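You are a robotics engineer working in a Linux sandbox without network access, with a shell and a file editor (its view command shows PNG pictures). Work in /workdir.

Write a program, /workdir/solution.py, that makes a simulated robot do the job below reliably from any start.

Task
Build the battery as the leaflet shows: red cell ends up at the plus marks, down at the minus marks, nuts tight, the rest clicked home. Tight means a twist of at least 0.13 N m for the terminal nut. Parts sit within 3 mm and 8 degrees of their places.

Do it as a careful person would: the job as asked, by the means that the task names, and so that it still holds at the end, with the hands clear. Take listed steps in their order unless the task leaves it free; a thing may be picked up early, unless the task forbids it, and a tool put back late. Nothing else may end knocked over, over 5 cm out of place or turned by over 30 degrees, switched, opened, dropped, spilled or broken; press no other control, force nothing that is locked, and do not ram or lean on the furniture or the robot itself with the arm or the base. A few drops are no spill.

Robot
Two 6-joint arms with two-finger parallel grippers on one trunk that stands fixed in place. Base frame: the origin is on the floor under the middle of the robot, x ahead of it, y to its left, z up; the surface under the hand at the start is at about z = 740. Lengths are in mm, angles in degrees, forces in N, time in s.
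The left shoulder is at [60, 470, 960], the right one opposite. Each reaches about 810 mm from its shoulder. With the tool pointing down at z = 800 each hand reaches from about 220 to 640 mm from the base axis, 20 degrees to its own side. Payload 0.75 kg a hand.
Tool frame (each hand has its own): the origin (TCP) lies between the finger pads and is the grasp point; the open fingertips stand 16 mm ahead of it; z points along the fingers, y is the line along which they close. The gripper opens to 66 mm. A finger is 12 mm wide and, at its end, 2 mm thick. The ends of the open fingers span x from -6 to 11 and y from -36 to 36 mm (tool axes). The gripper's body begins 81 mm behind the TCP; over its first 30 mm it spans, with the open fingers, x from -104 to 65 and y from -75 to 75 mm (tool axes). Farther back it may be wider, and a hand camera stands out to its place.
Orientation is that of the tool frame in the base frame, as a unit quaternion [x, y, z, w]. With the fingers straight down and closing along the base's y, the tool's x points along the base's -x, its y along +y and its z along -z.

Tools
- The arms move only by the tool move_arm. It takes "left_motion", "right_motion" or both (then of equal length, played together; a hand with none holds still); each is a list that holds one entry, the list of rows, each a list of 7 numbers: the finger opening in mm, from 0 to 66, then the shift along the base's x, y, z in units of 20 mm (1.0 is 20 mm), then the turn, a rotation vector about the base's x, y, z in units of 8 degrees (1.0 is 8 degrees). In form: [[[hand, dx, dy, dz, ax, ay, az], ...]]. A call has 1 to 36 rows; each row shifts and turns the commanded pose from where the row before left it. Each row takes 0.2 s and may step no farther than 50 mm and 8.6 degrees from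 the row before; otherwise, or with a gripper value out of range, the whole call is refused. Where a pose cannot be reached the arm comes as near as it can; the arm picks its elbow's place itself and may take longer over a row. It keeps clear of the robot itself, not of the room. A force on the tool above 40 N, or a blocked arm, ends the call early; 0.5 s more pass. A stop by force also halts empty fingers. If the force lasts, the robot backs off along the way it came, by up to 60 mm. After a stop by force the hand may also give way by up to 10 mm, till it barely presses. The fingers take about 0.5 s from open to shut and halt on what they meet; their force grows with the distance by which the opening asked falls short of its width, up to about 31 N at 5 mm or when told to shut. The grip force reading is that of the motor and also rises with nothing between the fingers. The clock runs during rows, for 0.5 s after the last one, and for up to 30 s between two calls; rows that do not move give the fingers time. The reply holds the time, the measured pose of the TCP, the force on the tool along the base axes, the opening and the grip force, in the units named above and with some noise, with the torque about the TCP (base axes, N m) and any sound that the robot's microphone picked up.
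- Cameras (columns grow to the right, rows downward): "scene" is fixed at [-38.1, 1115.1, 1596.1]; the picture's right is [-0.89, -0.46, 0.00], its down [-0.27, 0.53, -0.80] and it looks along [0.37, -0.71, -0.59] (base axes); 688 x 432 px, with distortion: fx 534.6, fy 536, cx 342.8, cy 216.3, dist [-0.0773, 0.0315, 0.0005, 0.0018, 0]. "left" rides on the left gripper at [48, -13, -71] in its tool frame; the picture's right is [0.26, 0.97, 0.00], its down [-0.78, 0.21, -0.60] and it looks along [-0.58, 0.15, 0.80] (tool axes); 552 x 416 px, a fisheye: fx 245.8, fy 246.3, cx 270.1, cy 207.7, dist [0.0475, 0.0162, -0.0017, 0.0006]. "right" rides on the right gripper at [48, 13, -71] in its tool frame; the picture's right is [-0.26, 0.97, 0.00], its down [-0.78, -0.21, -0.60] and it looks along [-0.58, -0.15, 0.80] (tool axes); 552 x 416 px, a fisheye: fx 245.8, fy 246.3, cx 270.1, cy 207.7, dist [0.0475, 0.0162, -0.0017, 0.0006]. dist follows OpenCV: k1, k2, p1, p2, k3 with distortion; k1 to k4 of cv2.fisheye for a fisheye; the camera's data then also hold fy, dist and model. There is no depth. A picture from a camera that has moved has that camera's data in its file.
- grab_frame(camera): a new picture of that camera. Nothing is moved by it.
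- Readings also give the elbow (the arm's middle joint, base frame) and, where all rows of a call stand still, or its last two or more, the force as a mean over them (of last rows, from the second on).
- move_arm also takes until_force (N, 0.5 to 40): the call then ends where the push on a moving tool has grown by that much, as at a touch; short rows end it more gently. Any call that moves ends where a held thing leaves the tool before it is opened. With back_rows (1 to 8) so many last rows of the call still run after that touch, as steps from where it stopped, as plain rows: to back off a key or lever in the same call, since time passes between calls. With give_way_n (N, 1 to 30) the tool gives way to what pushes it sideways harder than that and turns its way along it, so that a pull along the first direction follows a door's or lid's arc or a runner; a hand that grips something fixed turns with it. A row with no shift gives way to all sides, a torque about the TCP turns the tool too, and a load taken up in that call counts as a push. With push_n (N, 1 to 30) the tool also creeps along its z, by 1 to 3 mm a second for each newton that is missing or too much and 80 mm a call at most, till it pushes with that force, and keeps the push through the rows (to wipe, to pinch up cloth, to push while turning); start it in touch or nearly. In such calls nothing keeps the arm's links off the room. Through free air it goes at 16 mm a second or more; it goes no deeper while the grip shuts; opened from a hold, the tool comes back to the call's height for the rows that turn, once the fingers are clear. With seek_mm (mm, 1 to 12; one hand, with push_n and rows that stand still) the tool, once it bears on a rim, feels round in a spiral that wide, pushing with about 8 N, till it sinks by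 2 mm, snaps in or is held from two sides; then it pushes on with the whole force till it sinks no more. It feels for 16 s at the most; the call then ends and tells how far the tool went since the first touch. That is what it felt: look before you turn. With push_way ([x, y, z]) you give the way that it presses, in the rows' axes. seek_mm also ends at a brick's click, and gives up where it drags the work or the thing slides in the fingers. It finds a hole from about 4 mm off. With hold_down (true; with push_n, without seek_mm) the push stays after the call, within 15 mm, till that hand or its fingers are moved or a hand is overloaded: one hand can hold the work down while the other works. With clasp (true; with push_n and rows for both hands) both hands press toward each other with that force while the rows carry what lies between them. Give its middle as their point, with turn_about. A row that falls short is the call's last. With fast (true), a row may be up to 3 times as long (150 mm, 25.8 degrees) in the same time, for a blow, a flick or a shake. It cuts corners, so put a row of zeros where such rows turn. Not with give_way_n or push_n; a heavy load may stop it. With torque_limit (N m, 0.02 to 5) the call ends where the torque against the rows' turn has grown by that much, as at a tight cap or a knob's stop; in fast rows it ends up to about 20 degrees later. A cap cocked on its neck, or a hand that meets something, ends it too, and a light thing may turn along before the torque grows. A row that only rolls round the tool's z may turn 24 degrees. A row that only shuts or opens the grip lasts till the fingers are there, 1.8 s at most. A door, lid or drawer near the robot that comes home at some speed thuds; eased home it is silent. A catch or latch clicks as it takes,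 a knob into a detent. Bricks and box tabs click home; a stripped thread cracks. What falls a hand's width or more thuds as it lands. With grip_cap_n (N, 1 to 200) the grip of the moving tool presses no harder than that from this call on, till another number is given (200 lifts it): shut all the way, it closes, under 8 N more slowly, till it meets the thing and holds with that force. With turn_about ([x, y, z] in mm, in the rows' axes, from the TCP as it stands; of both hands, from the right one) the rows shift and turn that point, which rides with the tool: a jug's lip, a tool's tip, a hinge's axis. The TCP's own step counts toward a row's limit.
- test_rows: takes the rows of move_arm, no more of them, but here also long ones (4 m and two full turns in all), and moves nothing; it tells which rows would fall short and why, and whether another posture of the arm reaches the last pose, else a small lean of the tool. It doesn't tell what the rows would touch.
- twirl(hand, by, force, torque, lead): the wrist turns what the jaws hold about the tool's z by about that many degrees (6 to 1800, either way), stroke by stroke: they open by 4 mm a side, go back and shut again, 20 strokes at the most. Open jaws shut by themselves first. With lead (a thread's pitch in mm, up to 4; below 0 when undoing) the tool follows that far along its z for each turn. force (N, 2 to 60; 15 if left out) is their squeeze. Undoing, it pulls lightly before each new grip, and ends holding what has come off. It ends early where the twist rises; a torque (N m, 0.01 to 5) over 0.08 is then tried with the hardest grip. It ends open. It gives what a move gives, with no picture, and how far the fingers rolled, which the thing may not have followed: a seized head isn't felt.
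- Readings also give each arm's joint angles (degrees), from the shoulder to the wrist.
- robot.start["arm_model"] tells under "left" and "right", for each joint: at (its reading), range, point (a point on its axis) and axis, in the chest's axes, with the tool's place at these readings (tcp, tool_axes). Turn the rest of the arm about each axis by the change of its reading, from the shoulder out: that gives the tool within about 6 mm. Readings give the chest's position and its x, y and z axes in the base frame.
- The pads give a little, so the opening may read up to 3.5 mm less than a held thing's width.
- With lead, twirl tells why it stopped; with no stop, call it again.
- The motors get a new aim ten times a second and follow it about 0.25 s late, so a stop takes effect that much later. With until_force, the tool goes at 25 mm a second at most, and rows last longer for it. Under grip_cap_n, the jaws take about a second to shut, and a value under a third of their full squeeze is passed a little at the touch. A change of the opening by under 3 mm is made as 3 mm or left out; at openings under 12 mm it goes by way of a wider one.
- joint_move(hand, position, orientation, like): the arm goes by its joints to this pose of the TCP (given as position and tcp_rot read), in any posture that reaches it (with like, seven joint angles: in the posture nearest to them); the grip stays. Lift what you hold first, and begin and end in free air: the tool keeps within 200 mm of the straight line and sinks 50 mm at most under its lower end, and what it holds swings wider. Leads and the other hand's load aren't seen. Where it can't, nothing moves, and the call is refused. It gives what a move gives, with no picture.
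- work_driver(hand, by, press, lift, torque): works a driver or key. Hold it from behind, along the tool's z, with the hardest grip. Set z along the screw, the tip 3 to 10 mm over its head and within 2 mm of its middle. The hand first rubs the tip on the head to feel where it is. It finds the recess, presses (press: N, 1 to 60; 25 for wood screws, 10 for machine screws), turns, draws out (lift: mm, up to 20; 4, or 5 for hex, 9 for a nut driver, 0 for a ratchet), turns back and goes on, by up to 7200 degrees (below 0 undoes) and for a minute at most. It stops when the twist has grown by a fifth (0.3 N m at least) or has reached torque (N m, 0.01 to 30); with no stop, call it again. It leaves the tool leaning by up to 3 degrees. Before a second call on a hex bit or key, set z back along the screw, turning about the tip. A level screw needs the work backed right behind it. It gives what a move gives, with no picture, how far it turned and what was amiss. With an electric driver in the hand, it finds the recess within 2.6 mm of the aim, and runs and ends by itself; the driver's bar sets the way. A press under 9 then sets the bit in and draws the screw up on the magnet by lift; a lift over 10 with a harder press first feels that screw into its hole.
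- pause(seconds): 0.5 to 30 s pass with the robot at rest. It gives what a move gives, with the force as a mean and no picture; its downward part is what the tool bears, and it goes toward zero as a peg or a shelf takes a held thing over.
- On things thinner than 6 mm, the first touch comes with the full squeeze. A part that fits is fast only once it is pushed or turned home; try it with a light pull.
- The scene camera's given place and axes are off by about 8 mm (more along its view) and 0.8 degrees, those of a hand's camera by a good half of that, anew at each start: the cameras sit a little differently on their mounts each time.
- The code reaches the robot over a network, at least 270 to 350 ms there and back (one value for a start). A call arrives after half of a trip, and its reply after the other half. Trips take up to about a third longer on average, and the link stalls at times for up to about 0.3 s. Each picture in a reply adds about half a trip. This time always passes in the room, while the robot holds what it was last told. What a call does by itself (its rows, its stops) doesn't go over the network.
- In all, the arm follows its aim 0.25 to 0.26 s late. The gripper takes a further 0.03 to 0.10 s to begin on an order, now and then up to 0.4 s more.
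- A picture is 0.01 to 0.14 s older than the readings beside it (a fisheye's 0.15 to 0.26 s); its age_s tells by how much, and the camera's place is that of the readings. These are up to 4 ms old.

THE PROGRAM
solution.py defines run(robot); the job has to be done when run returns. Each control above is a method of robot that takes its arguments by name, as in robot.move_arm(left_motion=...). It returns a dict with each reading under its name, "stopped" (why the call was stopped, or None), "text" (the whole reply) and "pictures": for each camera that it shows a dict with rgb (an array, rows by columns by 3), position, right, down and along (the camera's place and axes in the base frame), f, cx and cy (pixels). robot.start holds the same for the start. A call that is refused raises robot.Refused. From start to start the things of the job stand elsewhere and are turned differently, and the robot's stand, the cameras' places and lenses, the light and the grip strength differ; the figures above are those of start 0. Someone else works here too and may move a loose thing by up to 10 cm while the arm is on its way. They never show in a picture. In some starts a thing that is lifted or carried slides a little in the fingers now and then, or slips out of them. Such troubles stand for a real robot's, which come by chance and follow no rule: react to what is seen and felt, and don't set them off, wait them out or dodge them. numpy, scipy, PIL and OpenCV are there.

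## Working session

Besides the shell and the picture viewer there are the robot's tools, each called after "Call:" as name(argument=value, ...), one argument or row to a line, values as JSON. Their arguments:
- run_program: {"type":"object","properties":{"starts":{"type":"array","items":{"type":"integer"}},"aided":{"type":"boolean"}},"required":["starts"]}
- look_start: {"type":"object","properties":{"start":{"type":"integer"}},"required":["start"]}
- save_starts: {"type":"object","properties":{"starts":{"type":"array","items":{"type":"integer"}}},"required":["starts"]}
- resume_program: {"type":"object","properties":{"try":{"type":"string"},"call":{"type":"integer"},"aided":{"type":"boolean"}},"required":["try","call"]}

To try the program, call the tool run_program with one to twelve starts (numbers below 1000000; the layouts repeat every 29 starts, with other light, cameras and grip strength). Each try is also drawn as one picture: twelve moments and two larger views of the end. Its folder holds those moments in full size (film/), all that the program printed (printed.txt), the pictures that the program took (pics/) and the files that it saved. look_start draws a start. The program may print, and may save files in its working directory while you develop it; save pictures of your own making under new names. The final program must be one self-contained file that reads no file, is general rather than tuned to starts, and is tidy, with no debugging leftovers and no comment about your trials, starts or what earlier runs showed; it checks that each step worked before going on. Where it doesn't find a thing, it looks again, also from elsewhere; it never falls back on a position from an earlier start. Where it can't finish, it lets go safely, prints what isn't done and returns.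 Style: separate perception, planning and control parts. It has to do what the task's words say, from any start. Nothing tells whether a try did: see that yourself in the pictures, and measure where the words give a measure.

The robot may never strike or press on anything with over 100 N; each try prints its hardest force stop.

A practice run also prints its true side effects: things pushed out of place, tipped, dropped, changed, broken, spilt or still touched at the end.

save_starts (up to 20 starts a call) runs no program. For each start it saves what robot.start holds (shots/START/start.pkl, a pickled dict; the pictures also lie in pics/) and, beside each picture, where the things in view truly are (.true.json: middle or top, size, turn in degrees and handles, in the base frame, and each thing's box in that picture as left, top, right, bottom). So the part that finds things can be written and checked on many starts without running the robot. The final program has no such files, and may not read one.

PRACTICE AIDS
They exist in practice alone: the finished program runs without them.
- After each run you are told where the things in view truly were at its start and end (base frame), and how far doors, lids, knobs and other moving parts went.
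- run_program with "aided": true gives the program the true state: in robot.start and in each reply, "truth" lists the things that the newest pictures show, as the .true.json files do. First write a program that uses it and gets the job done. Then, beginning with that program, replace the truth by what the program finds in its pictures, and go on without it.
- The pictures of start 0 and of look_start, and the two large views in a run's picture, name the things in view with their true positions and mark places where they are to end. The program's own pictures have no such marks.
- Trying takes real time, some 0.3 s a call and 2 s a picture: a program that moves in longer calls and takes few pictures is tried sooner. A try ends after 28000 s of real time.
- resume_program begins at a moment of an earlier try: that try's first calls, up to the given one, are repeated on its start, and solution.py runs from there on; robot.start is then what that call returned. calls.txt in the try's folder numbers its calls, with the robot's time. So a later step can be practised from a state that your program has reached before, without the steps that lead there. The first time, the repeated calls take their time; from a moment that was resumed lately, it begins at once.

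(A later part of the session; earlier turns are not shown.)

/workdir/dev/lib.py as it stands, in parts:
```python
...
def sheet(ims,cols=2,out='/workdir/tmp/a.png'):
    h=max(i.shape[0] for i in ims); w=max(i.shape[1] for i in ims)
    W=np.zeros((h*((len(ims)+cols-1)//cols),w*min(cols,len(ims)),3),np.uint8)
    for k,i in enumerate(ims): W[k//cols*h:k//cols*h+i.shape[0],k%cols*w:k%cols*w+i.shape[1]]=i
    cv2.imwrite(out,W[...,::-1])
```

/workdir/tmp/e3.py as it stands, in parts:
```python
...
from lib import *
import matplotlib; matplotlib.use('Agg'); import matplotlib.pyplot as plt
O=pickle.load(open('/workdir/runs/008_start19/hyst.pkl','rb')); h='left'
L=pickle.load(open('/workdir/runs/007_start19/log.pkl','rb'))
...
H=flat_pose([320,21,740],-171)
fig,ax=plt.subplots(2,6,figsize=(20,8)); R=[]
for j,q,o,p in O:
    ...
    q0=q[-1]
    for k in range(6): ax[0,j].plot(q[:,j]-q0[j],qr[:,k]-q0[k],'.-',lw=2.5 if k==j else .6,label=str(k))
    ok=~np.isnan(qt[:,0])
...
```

```bash
cd /workdir; cat >> dev/lib.py <<'E'
PAL=[(220,0,0),(0,150,0),(0,0,230),(200,140,0),(170,0,200),(0,160,170),(90,90,90)]
def plot(series,w=320,h=300,title='',bold=None):
    """series: list of (x,y)"""
    im=np.full((h,w,3),255,np.uint8)
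    X=np.concatenate([s[0] for s in series]); Y=np.concatenate([s[1] for s in series])
    x0,x1,y0,y1=np.nanmin(X),np.nanmax(X)+1e-6,np.nanmin(Y),np.nanmax(Y)+1e-6
    f=lambda x,y:(int(35+(x-x0)/(x1-x0)*(w-45)),int(h-20-(y-y0)/(y1-y0)*(h-40)))
    def ticks(a,b):
        st=min([s for s in (.1,.2,.5,1,2,5,10,20,50,100,200,500) if (b-a)/s<8] or [1000]); return np.arange(np.ceil(a/st)*st,b,st)
    for t in ticks(x0,x1): cv2.line(im,f(t,y0),f(t,y1),(220,220,220)); cv2.putText(im,'%g'%round(t,2),(f(t,y0)[0]-8,h-5),0,.38,(0,0,0))
    for t in ticks(y0,y1): cv2.line(im,f(x0,t),f(x1,t),(220,220,220)); cv2.putText(im,'%g'%round(t,2),(2,f(x0,t)[1]+4),0,.38,(0,0,0))
    for k,(x,y) in enumerate(series):
        P=[f(a,b) for a,b in zip(x,y) if np.isfinite(a+b)]
        cv2.polylines(im,[np.array(P)],False,PAL[k%7],2 if k==bold else 1,cv2.LINE_AA)
        for p in P: cv2.circle(im,p,2 if k==bold else 1,PAL[k%7],-1)
    cv2.putText(im,title,(40,12),0,.45,(0,0,0)); return im
E
python3 - <<'E'
s=open('/workdir/tmp/e3.py').read()
s=s.replace("import matplotlib; matplotlib.use('Agg'); import matplotlib.pyplot as plt\n","").replace("fig,ax=plt.subplots(2,6,figsize=(20,8)); R=[]","R=[];A=[];B=[]")
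s=s[:s.index("    for k in range(6): ax[0,j]")]+'''    A.append(plot([(q[:,j]-q0[j],qr[:,k]-q0[k]) for k in range(6)],bold=j,title='read vs cmd j%d'%j))
    ok=~np.isnan(qt[:,0])
    B.append(plot([(qr[ok,j]-q0[j],(qt-qr)[ok,k]-np.nanmean((qt-qr)[:,k])) for k in range(6)],bold=j,title='true-read'))
sheet(A+B,6)
'''
open('/workdir/tmp/e3.py','w').write(s)
E
python3 tmp/e3.py
```

```text
0.2998175621032715 (array([ 0.06, -0.01, -0.15]), array([ 0.01, -0.01, -0.  ]))
0.029309749603271484 0.02037954330444336 0.6206701844930649 0.9005681818181818 {'amber': 0.46296296296296297, 'any': 0.9484536082474226, 'hole': 0.9950248756218906} [0.11 0.25 0.18 0.36 0.21 0.08]
0.027653932571411133 0.019352197647094727 0.6082641556859016 0.8892045454545454 {'amber': 0.35185185185185186, 'any': 0.9690721649484536, 'hole': 0.9950248756218906} [0.11 0.25 0.18 0.35 0.21 0.08]
```

View /workdir/tmp/a.png

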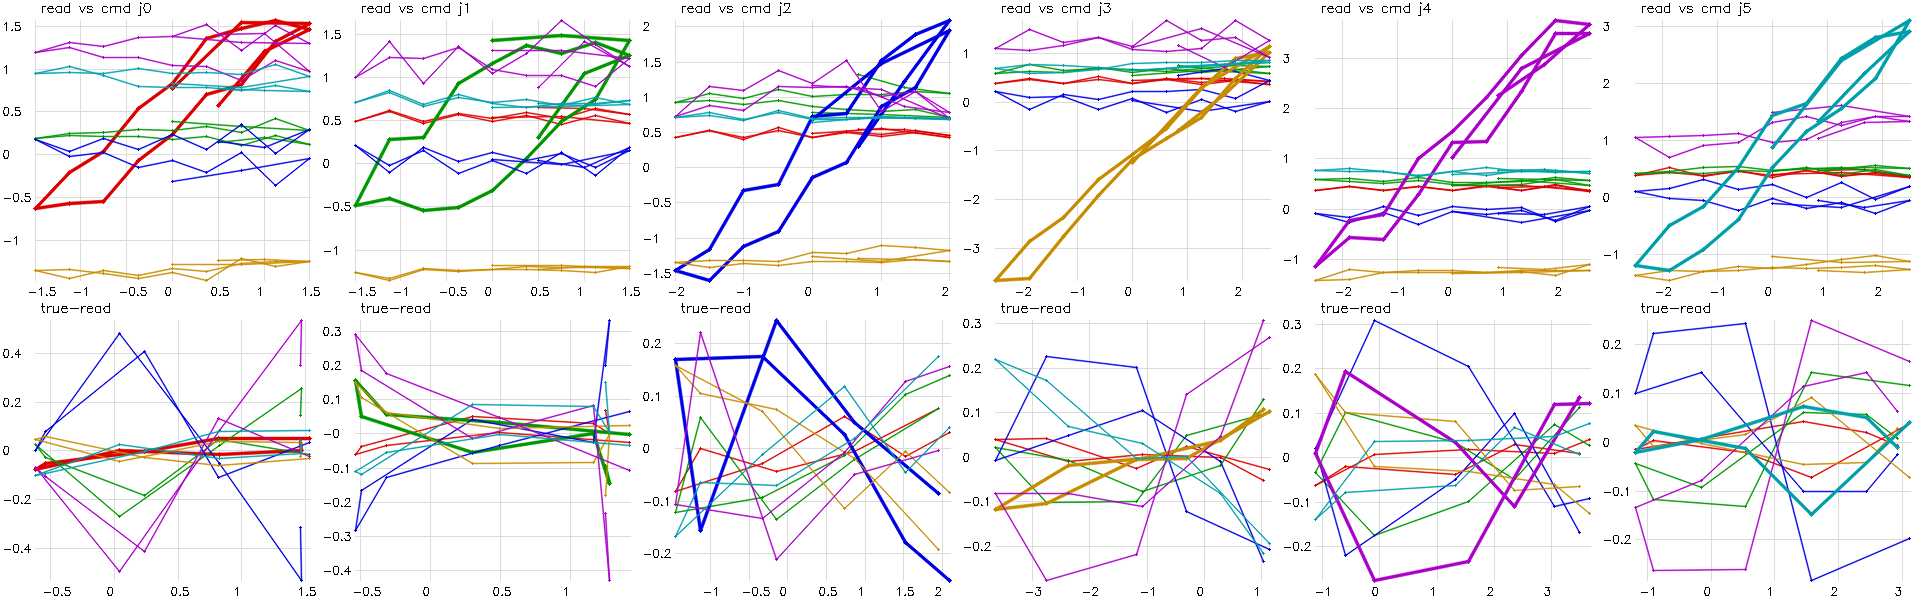

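```bash
cd /workdir; ls; ls src dev tmp runs; wc -l src/*.py dev/*.py
```

```text
dev
pics
runs
shots
solution.py
src
start0
tmp
dev:
__pycache__
cam.py
lib.py
mont.py
x.py

runs:
002_start1
004_start0
005_start0
006_start0
007_start15
007_start19
007_start48
007_start77
008_start19

src:
00_head.py
10_geometry.py
15_arm.py
20_vision.py
25_hand.py
30_parts.py

tmp:
a.png
c1.py
e1.py
e2.py
e3.py
f1.py
f2.py
h1.py
h2.py
hposes.pkl
mounts.pkl
tab.py
   11 src/00_head.py
  138 src/10_geometry.py
   53 src/15_arm.py
  356 src/20_vision.py
   53 src/25_hand.py
   27 src/30_parts.py
   18 dev/cam.py
   38 dev/lib.py
   12 dev/mont.py
   52 dev/x.py
  758 total
```

```bash
cd /workdir; cat src/00_head.py src/10_geometry.py src/15_arm.py
```

```text
"""Builds the long-range battery of the leaflet with two arms, guided by the hand cameras."""

import functools
import itertools
import math

import cv2
import numpy as np
from scipy.spatial import ConvexHull
from scipy.spatial.transform import Rotation

# ======================================================================================
# GEOMETRY: poses are 4 x 4 matrices, lengths are in mm, angles in degrees
# ======================================================================================

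TABLE = 740.0
EX, EY, EZ = np.eye(3)
DOWN = np.diag([-1.0, 1.0, -1.0])
SIDES = ("left", "right")


def norm(v):
    return float(np.linalg.norm(v))


def unit(v):
    v = np.asarray(v, float)
    return v / np.maximum(np.linalg.norm(v, axis=-1, keepdims=True), 1e-12)


def wrap(angle, period=360.0):
    return (angle + period / 2) % period - period / 2


def heading(v):
    return math.degrees(math.atan2(v[1], v[0]))


def bearing(angle):
    return np.array([math.cos(math.radians(angle)), math.sin(math.radians(angle)), 0.0])


def angle_between(a, b):
    return math.degrees(math.acos(np.clip(unit(a) @ unit(b), -1, 1)))


def turn(vector):
    """Rotation matrix of a rotation vector."""
    return cv2.Rodrigues(np.radians(np.asarray(vector, float)))[0]


def turn_vector(rot):
    return Rotation.from_matrix(rot).as_rotvec(degrees=True)


def turn_onto(a, b):
    """The smallest rotation that takes direction a to direction b."""
    axis = np.cross(unit(a), unit(b))
    return turn(unit(axis if norm(axis) > 1e-9 else np.cross(a, [0.3, 0.5, 0.8])) * angle_between(a, b))


def pose(at=(0, 0, 0), rot=None):
    frame = np.eye(4)
    frame[:3, 3] = at
    if rot is not None:
        frame[:3, :3] = rot
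    return frame


def flat_pose(at, yaw):
    return pose(at, turn(EZ * yaw))


def inverse(frame):
    return pose(-frame[:3, :3].T @ frame[:3, 3], frame[:3, :3].T)


def carry(frame, points):
    return np.asarray(points, float) @ frame[:3, :3].T + frame[:3, 3]


def shifted(frame, by):
    return pose(frame[:3, 3] + by, frame[:3, :3])


def turned_about(frame, rot, point):
    return pose(point + rot @ (frame[:3, 3] - point), rot @ frame[:3, :3])


def gap(a, b):
    """Shift and turn, in the outer frame, that take pose a to pose b."""
    return b[:3, 3] - a[:3, 3], turn_vector(b[:3, :3] @ a[:3, :3].T)


def blend(a, b, share):
    shift, spin = gap(a, b)
    return pose(a[:3, 3] + shift * share, turn(spin * share) @ a[:3, :3])


def nudge(step):
    """Small pose from three shifts and three turns."""
    return pose(step[:3], turn(step[3:]))


class Solid:
    """A convex body: the points p with normals @ p <= offsets."""

    def __init__(self, normals, offsets, corners):
        self.normals, self.offsets, self.corners = normals, offsets, corners
        self.middle = corners.mean(0)
        self.radius = np.linalg.norm(corners - self.middle, axis=1).max()

    @classmethod
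    def hull(cls, corners):
        corners = np.asarray(corners, float)
        planes = np.unique(np.round(ConvexHull(corners).equations, 5), axis=0)
        return cls(planes[:, :3], -planes[:, 3], corners)

    @classmethod
    def box(cls, xs, ys, zs):
        return cls.hull(list(itertools.product(xs, ys, zs)))

    @classmethod
    def rod(cls, x, y, radius, zs):
        return cls.hull([bearing(a) * radius + [x, y, z] for a in range(0, 360, 30) for z in zs])

    def moved(self, frame):
        normals = self.normals @ frame[:3, :3].T
        return Solid(normals, self.offsets + normals @ frame[:3, 3], carry(frame, self.corners))

    def distance(self, points):
        """Lower bound of the distance of each point; negative inside."""
        return (points @ self.normals.T - self.offsets).max(-1)

    def hides(self, eye, points, margin):
        """Which points have this body, grown by margin, between them and the eye."""
        room = self.offsets + margin - self.normals @ eye
        rate = (points - eye) @ self.normals.T
        rate = np.where(np.abs(rate) < 1e-9, 1e-9, rate)
        hit = room / rate
        enter = np.where(rate < 0, hit, 0.0).max(1)
        leave = np.where(rate > 0, hit, 1.0).min(1)
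        return enter < np.minimum(leave, 1.0)


def placed(solids, frame):
    return [solid.moved(frame) for solid in solids]


# ======================================================================================
# GEOMETRY: the arm. Joints: waist, shoulder, elbow, forearm roll, wrist pitch, wrist roll
# ======================================================================================

SIGN = {"left": 1, "right": -1}
SHOULDER = {side: np.array([60.0, 470.0 * SIGN[side], 960.0]) for side in SIDES}
UPPER_ARM, FOREARM, HAND_LENGTH, ELBOW_OFFSET = 305.9, 300.0, 199.7, 11.24
JOINT_LOW = np.array([-175.0, -104.0, 2.0, -175.0, -105.0, -175.0])
JOINT_HIGH = np.array([175.0, 70.0, 178.0, 175.0, 126.0, 175.0])


def arm_frames(side, q):
    """Pose of the tool, and a point on and the direction of each joint's axis."""
    rot = turn(EZ * q[0])
    elbow = SHOULDER[side] + rot @ turn(EY * (q[1] + ELBOW_OFFSET)) @ EZ * UPPER_ARM
    hinge = rot @ EY
    rot = rot @ turn(EY * (q[1] + q[2]))
    wrist, forearm = elbow + rot @ EZ * FOREARM, rot @ EZ
    rot = rot @ turn(EZ * q[3])
    pitch = rot @ EY
    rot = rot @ turn(EY * q[4]) @ turn(EZ * q[5])
    points = np.array([SHOULDER[side], SHOULDER[side], elbow, wrist, wrist, wrist])
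    return pose(wrist + rot @ EZ * HAND_LENGTH, rot), points, np.array([EZ, hinge, hinge, forearm, pitch, rot @ EZ])


def forward(side, q):
    return arm_frames(side, q)[0]


def jacobian(side, q):
    """Shift of the TCP and turn of the tool for one degree of each joint."""
    tool, points, axes = arm_frames(side, q)
    return np.vstack([np.radians(np.cross(axes, tool[:3, 3] - points)).T, axes.T])


def joints_for(side, tool, near=None):
    """Joint angles for a tool pose, with the elbow up; None beyond the arm's length."""
    wrist = tool[:3, 3] - tool[:3, 2] * HAND_LENGTH - SHOULDER[side]
    span = norm(wrist)
    if not 120 < span < UPPER_ARM + FOREARM:
        return None
    upper = math.degrees(math.atan2(math.hypot(wrist[0], wrist[1]), wrist[2])
                         - math.acos((UPPER_ARM**2 + span**2 - FOREARM**2) / (2 * UPPER_ARM * span)))
    bend = math.degrees(math.acos((span**2 - UPPER_ARM**2 - FOREARM**2) / (2 * UPPER_ARM * FOREARM)))
    rest = (turn(EZ * heading(wrist)) @ turn(EY * (upper + bend))).T @ tool[:3, :3]
    q = np.array([heading(wrist), upper - ELBOW_OFFSET, bend + ELBOW_OFFSET, heading(rest[:2, 2]),
                  math.degrees(math.acos(np.clip(rest[2, 2], -1, 1))), heading([-rest[2, 0], rest[2, 1]])])
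    if near is not None:
        flipped = q * [1, 1, 1, 1, -1, 1] + [0, 0, 0, 180, 0, 180]
        q = min((near + wrap(option - near) for option in (q, flipped)), key=lambda option: norm(option - near))
    return q
```

```bash
cd /workdir; cat src/20_vision.py src/25_hand.py src/30_parts.py
```

```text
# ======================================================================================
# PERCEPTION 1: pictures, colours and edge fitting
# ======================================================================================

MAT_COLOUR = np.array([140.0, 180.0, 155.0], np.float32)

# hue from, hue to, least and most saturation, least and most brightness; the mat sets the white point
COLOURS = {
    "red": (-22, 11, 0.42, 1.1, 0.25, 9),
    "orange": (13, 33, 0.42, 1.1, 0.22, 9),
    "amber": (30, 52, 0.55, 1.1, 0.25, 9),
    "yellow": (36, 72, 0.45, 1.1, 0.22, 9),
    "green": (112, 158, 0.42, 1.1, 0.14, 9),
    "teal": (160, 196, 0.42, 1.1, 0.14, 9),
    "blue": (203, 245, 0.45, 1.1, 0.18, 9),
    "mat": (118, 162, 0.13, 0.36, 0.30, 9),
    "dark": (-999, 999, -1, 1.1, -1, 0.30),
}


def ramp(x, edge, width):
    return np.clip((x - edge) / width + 0.5, 0, 1)


def hsv_of(rgb):
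    flat = np.ascontiguousarray(rgb, np.float32).reshape(-1, 1, 3) / 255.0
    hsv = cv2.cvtColor(flat, cv2.COLOR_RGB2HSV).reshape(rgb.shape)
    return np.where(hsv[..., 0] > 300, hsv[..., 0] - 360, hsv[..., 0]), hsv[..., 1], hsv[..., 2]


def likeness(hsv, colour):
    """How much (0 to 1) each pixel looks like the named colour."""
    hue, sat, val = hsv
    if colour == "cell":
        return np.maximum(likeness(hsv, "red"), likeness(hsv, "teal"))
    h0, h1, s0, s1, v0, v1 = COLOURS[colour]
    return (ramp(hue, h0, 8) * ramp(-hue, -h1, 8) * ramp(sat, s0, 0.14) * ramp(-sat, -s1, 0.1)
            * ramp(val, v0, 0.1) * ramp(-val, -v1, 0.16))


def mat_colour(rgb):
    """The colour that the green mat has in a raw picture; None if little of it shows."""
    pixels = rgb[::4, ::4].reshape(-1, 3).astype(np.float32) + 1
    logs = np.log(pixels)
    a, b = logs[:, 1] - logs[:, 0], logs[:, 1] - logs[:, 2]
    green = (a + b > 0.17) & (a > 0) & (a < 0.6) & (b > -0.1) & (b < 0.35) & (pixels[:, 1] > 60)
    counts, a_edges, b_edges = np.histogram2d(a[green], b[green], 40, ((0, 0.8), (-0.3, 0.5)))
    i, j = np.unravel_index(cv2.GaussianBlur(counts, (0, 0), 1.2).argmax(), counts.shape)
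    mat = green & (np.abs(a - a_edges[i] - 0.01) < 0.06) & (np.abs(b - b_edges[j] - 0.01) < 0.06)
    return np.median(pixels[mat], 0) if mat.mean() > 0.08 else None


class View:
    """A colour-balanced picture, its lens, the camera's pose and the bodies that block its sight."""

    def __init__(self, picture, eye, mat, blinds=()):
        self.eye, self.blinds, self.layers = eye, list(blinds), {}
        self.rgb = cv2.GaussianBlur(picture["rgb"].astype(np.float32) * (MAT_COLOUR / mat), (0, 0), 0.6)
        self.focal = np.array([picture["f"], picture.get("fy", picture["f"])])
        self.centre = np.array([picture["cx"], picture["cy"]])
        self.dist = np.asarray(picture["dist"], float)
        self.fisheye = picture["model"] == "fisheye"
        self.size = np.array(self.rgb.shape[1::-1])

    def hsv(self):
        return hsv_of(self.rgb)

    def layer(self, kind):
        """A blurred map that is high on the inner side of edges of this kind."""
        if kind not in self.layers:
            if kind in ("hole", "bright"):
                raw = np.log(self.rgb.sum(-1) + 30) * (-1.2 if kind == "hole" else 2.0)
            else:
                raw = likeness(self.hsv, kind)
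            self.layers[kind] = cv2.GaussianBlur(raw.astype(np.float32), (0, 0), 1.2)
        return self.layers[kind]

    def lens(self, p):
        """Pixels of points given in the camera's frame."""
        k = self.dist
        if self.fisheye:
            radial = np.maximum(np.hypot(p[..., 0], p[..., 1]), 1e-9)
            angle = np.arctan2(radial, p[..., 2])
            a2 = np.minimum(angle * angle, 3.0)
            xy = p[..., :2] * (angle * (1 + a2 * (k[0] + a2 * (k[1] + a2 * (k[2] + a2 * k[3])))) / radial)[..., None]
        else:
            x, y = p[..., 0] / p[..., 2], p[..., 1] / p[..., 2]
            r2 = x * x + y * y
            swell = 1 + r2 * (k[0] + r2 * (k[1] + r2 * k[4]))
            xy = np.stack([x * swell + 2 * k[2] * x * y + k[3] * (r2 + 2 * x * x),
                           y * swell + k[2] * (r2 + 2 * y * y) + 2 * k[3] * x * y], -1)
        return xy * self.focal + self.centre

    def project(self, points):
        return self.lens(carry(inverse(self.eye), points))

    def rays(self, pixels):
        """Unit directions, in the outer frame, of n x 2 pixels."""
        flat = ((np.asarray(pixels, float) - self.centre) / self.focal).reshape(-1, 1, 2)
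        undo = cv2.fisheye.undistortPoints if self.fisheye else cv2.undistortPoints
        xy = undo(flat, np.eye(3), self.dist).reshape(-1, 2)
        return unit(np.column_stack([xy, np.ones(len(xy))])) @ self.eye[:3, :3].T

    def on_level(self, pixels, z):
        """Where the rays of these pixels meet the level plane at height z."""
        rays = self.rays(pixels)
        return self.eye[:3, 3] + rays * ((z - self.eye[2, 3]) / np.minimum(rays[:, 2:], -1e-3))

    def inside(self, pixels, border=4):
        within = ((pixels > border) & (pixels < self.size - 1 - border)).all(-1)
        if self.fisheye:
            within &= np.linalg.norm(pixels - self.size / 2, axis=-1) < 0.505 * self.size[0] - border
        return within

    def sees(self, points, others=(), margin=1.0):
        """Which points lie in the picture with nothing in front of them."""
        seen = self.inside(self.project(points))
        for solid in self.blinds + list(others):
            seen &= ~solid.hides(self.eye[:3, 3], points, margin)
        return seen

    def sample(self, pixels, image=None):
        image = self.rgb if image is None else image
        flat = pixels.reshape(-1, 2).astype(np.float32)
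        rows = np.concatenate([flat, np.zeros((-len(flat) % 512, 2), np.float32)]).reshape(-1, 512, 2)
        values = cv2.remap(image, rows, None, cv2.INTER_LINEAR, borderMode=cv2.BORDER_REPLICATE)
        return values.reshape(-1, *image.shape[2:])[:len(flat)].reshape(*pixels.shape[:-1], *image.shape[2:])


class Edges:
    """Points on a body's edges: place, direction along and across (outward), and the kind of contrast.

    A kind is the colour on the inner side; "hole" is darker inside, "bright" lighter inside.
    """

    def __init__(self, points=None, along=None, across=None, kind="any"):
        self.points = np.zeros((0, 3)) if points is None else np.asarray(points, float)
        self.along = np.broadcast_to(np.zeros(3) if along is None else along, self.points.shape)
        self.across = np.broadcast_to(np.zeros(3) if across is None else across, self.points.shape)
        self.kinds = np.broadcast_to(np.asarray(kind, "U8"), len(self.points))

    def __len__(self):
        return len(self.points)

    def __getitem__(self, keep):
        return Edges(self.points[keep], self.along[keep], self.across[keep], self.kinds[keep])

    def __add__(self, other):
        return Edges(*(np.concatenate([getattr(self, name), getattr(other, name)])
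                       for name in ("points", "along", "across", "kinds")))

    def moved(self, frame):
        rot = frame[:3, :3].T
        return Edges(carry(frame, self.points), self.along @ rot, self.across @ rot, self.kinds)

    def unhidden(self, eye, solids, margin=-0.4):
        keep = np.ones(len(self), bool)
        for solid in solids:
            keep &= ~solid.hides(eye, self.points, margin)
        return self[keep]

    def in_picture(self, view):
        """Pixels and outward pixel normals of edges given in the view's outer frame."""
        pixels = view.project(self.points)
        along = unit(view.project(self.points + 0.1 * self.along) - pixels)
        normals = along[:, ::-1] * [1, -1]
        outward = ((view.project(self.points + 0.1 * self.across) - pixels) * normals).sum(1)
        return pixels, normals * np.where(outward < 0, -1, 1)[:, None]


def line_edges(a, b, across, kind, spacing=2.0):
    a, b = np.asarray(a, float), np.asarray(b, float)
    count = max(2, int(norm(b - a) / spacing))
    shares = (np.arange(count) + 1.0) / (count + 1)
    return Edges(a + shares[:, None] * (b - a), unit(b - a), unit(across), kind)


def ring_edges(centre, radius, kind, count=24, inward=False):
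    angles = (np.arange(count) + 0.5) * 2 * np.pi / count
    out = np.column_stack([np.cos(angles), np.sin(angles), np.zeros(count)])
    return Edges(centre + radius * out, np.cross(EZ, out), -out if inward else out, kind)


def frame_edges(xs, ys, z, kind, spacing=2.0):
    """The four sides of a level rectangle."""
    edges = Edges()
    for end, sign in ((0, -1), (1, 1)):
        edges += line_edges([xs[end], ys[0], z], [xs[end], ys[1], z], sign * EX, kind, spacing)
        edges += line_edges([xs[0], ys[end], z], [xs[1], ys[end], z], sign * EY, kind, spacing)
    return edges


def rod_sides(eye, x, y, radius, zs, kind, spacing=2.0):
    """The two straight outlines of an upright cylinder, as seen from eye."""
    to_eye = np.array([eye[0] - x, eye[1] - y, 0.0])
    edges = Edges()
    if norm(to_eye) > radius * 1.3:
        for sign in (-1, 1):
            out = bearing(heading(to_eye) + sign * math.degrees(math.acos(radius / norm(to_eye))))
            foot = np.array([x, y, 0.0]) + radius * out
            edges += line_edges(foot + zs[0] * EZ, foot + zs[1] * EZ, out, kind, spacing)
    return edges


def rod_rim(eye, centre, radius, up, kind, count=24, near_kind=None):
    """The rim of an upright cylinder's end (up: 1 top, -1 bottom) where it is outline, else as near_kind."""
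    ring = ring_edges(np.asarray(centre, float), radius, kind, count)
    facing = (unit(eye - ring.points) * ring.across).sum(1)
    if (eye[2] - centre[2]) * up > 0:
        edges = ring[facing < 0.03]
        if near_kind:
            edges += ring_edges(np.asarray(centre, float), radius, near_kind, count)[facing > 0.12]
        return edges
    return Edges(ring.points, ring.along, ring.across + up * EZ, kind)[facing > 0.03]


def box_edges(eye, xs, ys, zs, kind, crease=None, spacing=2.0):
    """The outline of a box as seen from eye; with crease, also the edges between two visible faces."""
    limits = np.array([xs, ys, zs], float)
    faces = {(axis, end): (eye[axis] - limits[axis, end]) * (2 * end - 1) for axis in range(3) for end in (0, 1)}
    edges = Edges()
    for first, second in itertools.combinations(faces, 2):
        shown = (faces[first] > 0) + (faces[second] > 0)
        if first[0] == second[0] or not shown or (shown == 2 and not crease):
            continue
        if shown == 2 and min(faces[first], faces[second]) < 0.15 * norm(eye - limits.mean(1)):
            continue
        ends, across = limits.T.copy(), np.zeros(3)
        for axis, end in (first, second):
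            ends[:, axis], across[axis] = limits[axis, end], 2 * end - 1
        if shown == 2:
            across[second[0]] = 0
        edges += line_edges(*ends, across, kind if shown == 1 else crease, spacing)
    return edges


def contrast(inner, outer, kinds):
    """How well (0 to 1) the colours on the two sides of each edge suit its kind."""
    suits = np.ones(inner.shape[:-1], np.float32)
    for kind in np.unique(kinds):
        rows = kinds == kind
        if kind in ("hole", "bright"):
            ratio = np.log((outer[rows].sum(-1) + 20) / (inner[rows].sum(-1) + 20))
            suits[rows] = np.clip(ratio / 0.7 if kind == "hole" else -ratio / 0.2, 0, 1)
        elif kind != "any":
            suits[rows] = np.clip(likeness(hsv_of(inner[rows]), kind) - likeness(hsv_of(outer[rows]), kind), 0, 1)
    return suits


def search_edges(view, pixels, normals, kinds, reach):
    """Along each normal, the offset in pixels of the best suited edge, and how sure it is (0 to 1)."""
    offsets = np.arange(-2 * reach - 4, 2 * reach + 4.5) / 2
    line = pixels[:, None] + offsets[None, :, None] * normals[:, None]
    sideways = (normals[:, ::-1] * [1, -1])[:, None]
    profile = sum(view.sample(line + step * sideways) for step in (-1.2, 0, 1.2)) / 3
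    slope = np.linalg.norm(profile[:, 5:-3] - profile[:, 3:-5], axis=-1)
    offsets = offsets[4:-4]
    sure = contrast(profile[:, :-8], profile[:, 8:], kinds) * slope / (slope + 8)
    peak = np.zeros_like(sure, bool)
    peak[:, 1:-1] = (slope[:, 1:-1] >= slope[:, :-2]) & (slope[:, 1:-1] > slope[:, 2:])
    merit = sure * peak * np.sqrt(slope) * np.exp(-0.5 * (offsets / (0.8 * reach + 0.5))**2)
    best = np.clip(merit.argmax(1), 1, len(offsets) - 2)
    rows = np.arange(len(best))
    before, at, after = (slope[rows, best + k] for k in (-1, 0, 1))
    fine = np.clip(0.5 * (before - after) / np.minimum(before - 2 * at + after, -1e-6), -0.5, 0.5)
    return offsets[best] + 0.5 * fine, (sure * peak)[rows, best]


class Fit:
    """A fitted pose, its covariance in its own frame, and how many of the expected edges were there."""

    def __init__(self, frame, covariance, found, expected, kinds=None):
        self.pose, self.covariance, self.found = frame, covariance, found
        self.support = found / max(expected, 1)
        self.by_kind = kinds or {}

    def good(self, support=0.55, found=12):
        return self.support >= support and self.found >= found


def visible_edges(view, shape, frame, others=()):
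    """The edges of a shape at this pose that the view should show, in the shape's own frame."""
    edges = shape(carry(inverse(frame), view.eye[:3, 3]))
    return edges[view.sees(carry(frame, edges.points), others)] if len(edges) else edges


def scan(view, shape, frames, shifts, others=()):
    """Tries each pose at each shift; returns the best score and pose."""
    best = (-1.0, frames[0])
    for frame in frames:
        edges = visible_edges(view, shape, frame, others)
        edges = edges[edges.kinds != "any"]
        if len(edges) < 6:
            continue
        edges = edges[np.linspace(0, len(edges) - 1, min(len(edges), 90)).astype(int)].moved(frame)
        normals = edges.in_picture(view)[1]
        pixels = view.project(edges.points[None] + shifts[:, None])
        score = np.zeros(len(shifts))
        for kind in np.unique(edges.kinds):
            rows, layer = edges.kinds == kind, view.layer(kind)
            step = (view.sample(pixels[:, rows] - 2.2 * normals[rows], layer)
                    - view.sample(pixels[:, rows] + 2.2 * normals[rows], layer))
            score += np.clip(step, -0.4, 0.8).sum(1) / (len(edges) + 5)
        if score.max() > best[0]:
            best = (float(score.max()), shifted(frame, shifts[score.argmax()]))
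    return best


def grid(step, *reaches):
    """Shifts on a regular grid; each reach is a vector out to the grid's border."""
    spans = [np.linspace(-1, 1, 2 * int(math.ceil(norm(reach) / step)) + 1) for reach in reaches]
    return np.array(list(itertools.product(*spans))) @ np.array(reaches, float)


def fit_pose(sights, start, spread, expect=None, reaches=(5, 3, 2), others=()):
    """Moves a body from start until its edges lie on those of the pictures.

    sights lists (view, shape) pairs. spread holds the six deviations, or the covariance, of the
    pose that is expected (start, unless given), in the body's own frame.
    """
    expect = start if expect is None else expect
    spread = np.asarray(spread, float)
    prior = np.linalg.inv(spread if spread.ndim == 2 else np.diag(spread**2))
    frame, normal = start, prior
    for reach in reaches:
        marks = []
        for view, shape in sights:
            edges = visible_edges(view, shape, frame, others)
            if len(edges):
                pixels, normals = edges.moved(frame).in_picture(view)
                offset, sure = search_edges(view, pixels, normals, edges.kinds, reach)
                marks.append((view, edges, pixels + offset[:, None] * normals, normals, sure * (sure > 0.2)))
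        if not marks:
            return Fit(frame, np.linalg.inv(prior), 0, 1)

        def misses(trial):
            return np.concatenate([((view.project(carry(trial, edges.points)) - at) * normals).sum(1)
                                   for view, edges, at, normals, _ in marks])

        sure = np.concatenate([mark[4] for mark in marks])
        miss = misses(frame)
        slopes = np.column_stack([(misses(frame @ nudge(0.05 * axis)) - miss) / 0.05 for axis in np.eye(6)])
        for scale in (0.6, 0.4, 0.3, 0.25):
            weights = sure / (1 + (miss / (scale * reach))**2)**2 / 0.7**2
            offset = inverse(expect) @ frame
            offset = np.r_[offset[:3, 3], turn_vector(offset[:3, :3])]
            normal = slopes.T @ (weights[:, None] * slopes) + prior
            frame = frame @ nudge(-np.linalg.solve(normal, slopes.T @ (weights * miss) + prior @ offset))
            miss = misses(frame)
    there = (sure > 0) & (np.abs(miss) < 1.2)
    kinds = np.concatenate([mark[1].kinds for mark in marks])
    return Fit(frame, np.linalg.inv(normal), int(there.sum()), len(there),
               {str(kind): float(there[kinds == kind].mean()) for kind in np.unique(kinds)})


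# ======================================================================================
# PERCEPTION 2: the gripper and where its camera sits
# ======================================================================================

OPEN = 66.0
FINGER_TIP = 16.0
FINGER_MIDDLE = 3.0

# Corners of one finger in the tool frame: x, distance outward from the gripping face, z
FINGER_BLADE = [(-1.2, 0, 16), (8.6, 0, 16), (-1.2, 2.3, 16), (8.6, 2.3, 16), (17, 4, -25), (17, 20, -25),
                (-16, 20, -25), (-26, 6.5, -52), (-26, 28, -52)]
FINGER_ROOT = [(17, 4, -25), (17, 20, -25), (27, 5, -42), (27, 27, -42), (27, 7, -55), (27, 28, -55),
               (-26, 6.5, -52), (-26, 28, -52), (-20, 8, -81), (20, 8, -81), (-20, 34, -81), (20, 34, -81)]


def nominal_mount(side):
    """The camera's pose in the tool frame, as the robot reports it."""
    s = SIGN[side]
    u, _, v = np.linalg.svd([[0.256 * s, -0.7757, -0.5769], [0.9667, 0.2055 * s, 0.1528 * s], [0, -0.5968, 0.8024]])
    return pose([48.0, -12.8 * s, -70.9], u @ v)


@functools.cache
def one_finger(sign):
    return [Solid.hull([(x, sign * out, z) for x, out, z in part]) for part in (FINGER_BLADE, FINGER_ROOT)]


def finger_solids(width):
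    return [solid for sign in (-1, 1) for solid in placed(one_finger(sign), pose(sign * width / 2 * EY))]


def finger_shape(width):
    edges = Edges()
    for s in (-1, 1):
        y = s * width / 2
        edges += line_edges([-1.15, y, 16], [-23.4, y + s * 6.2, -45], [-1, -0.5 * s, 0], "dark", 3)
        edges += line_edges([0, y, 16], [7.5, y, 16], [0, -0.5 * s, 1], "dark", 1)
        edges += line_edges([8.62, y + s * 2.25, 16], [16.82, y + s * 19.96, -25], [1, 0.3 * s, 0.3], "dark", 2.3)
    return lambda eye: edges


def find_mount(side, shots):
    """The camera's true pose in the tool frame, from (view, opening) pairs of the empty hand; None on failure."""
    sights = [(view, finger_shape(width)) for view, width in shots]
    for view, _ in sights:
        view.eye, view.blinds = nominal_mount(side), []
    shifts = grid(1.5, 12 * EX, 10 * EY, 15 * EZ)
    fits = [fit_pose(sights, scan(view, shape, [pose()], shifts)[1], [6, 6, 6, 0.4, 0.4, 0.4], pose(), (10, 6, 3, 2))
            for view, shape in sights]
    best = max(fits, key=lambda fit: fit.support)
    return inverse(best.pose) @ nominal_mount(side) if best.good(0.6) else None


# ======================================================================================
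# PERCEPTION 3: the parts' shapes
# ======================================================================================

DECK = 39.7
HOLES = [(x, y) for x in (-74.75, -49.0, -20.3, 5.4) for y in (-12.85, 12.85)]
STUDS = (-61.85, -7.45)
STUD_TOP = 92.0
BLOCK_MIDDLE = sum(STUDS) / 2
FUSE_SLOT, BOARD_SLOT, SOCKET, SOCKET_TOP = 37.65, 58.45, 79.55, 50.9
HOUSING = [Solid.box((-91, 91), (-27.5, 27.5), (0, DECK - 1)),
           Solid.box((SOCKET - 4.4, SOCKET + 4.4), (-10, 10), (DECK, SOCKET_TOP))]
HOUSING += [Solid.rod(x, 0, 4.5, (DECK, STUD_TOP)) for x in STUDS]


def housing_shape(eye):
    edges = frame_edges((-91, 91), (-27.5, 27.5), DECK, "any", 5)
    for x, y in HOLES:
        edges += ring_edges(np.array([x, y, DECK - 0.8]), 10.97, "hole", 20)
    edges += frame_edges((FUSE_SLOT - 1.6, FUSE_SLOT + 1.6), (-12.95, 12.95), DECK - 0.8, "hole", 2.5)
    edges += frame_edges((BOARD_SLOT - 4.3, BOARD_SLOT + 4.3), (-16.4, 16.4), DECK - 0.8, "hole", 2.5)
    edges += box_edges(eye, (SOCKET - 4.4, SOCKET + 4.4), (-9.95, 9.95), (DECK, SOCKET_TOP), "amber", "bright")
    for x, y in itertools.product((-91, 91), (-27.5, 27.5)):
        edges += line_edges([x, y, 4], [x, y, DECK], [np.sign(x), np.sign(y), 0], "any", 5)
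    return edges.unhidden(eye, HOUSING)
```

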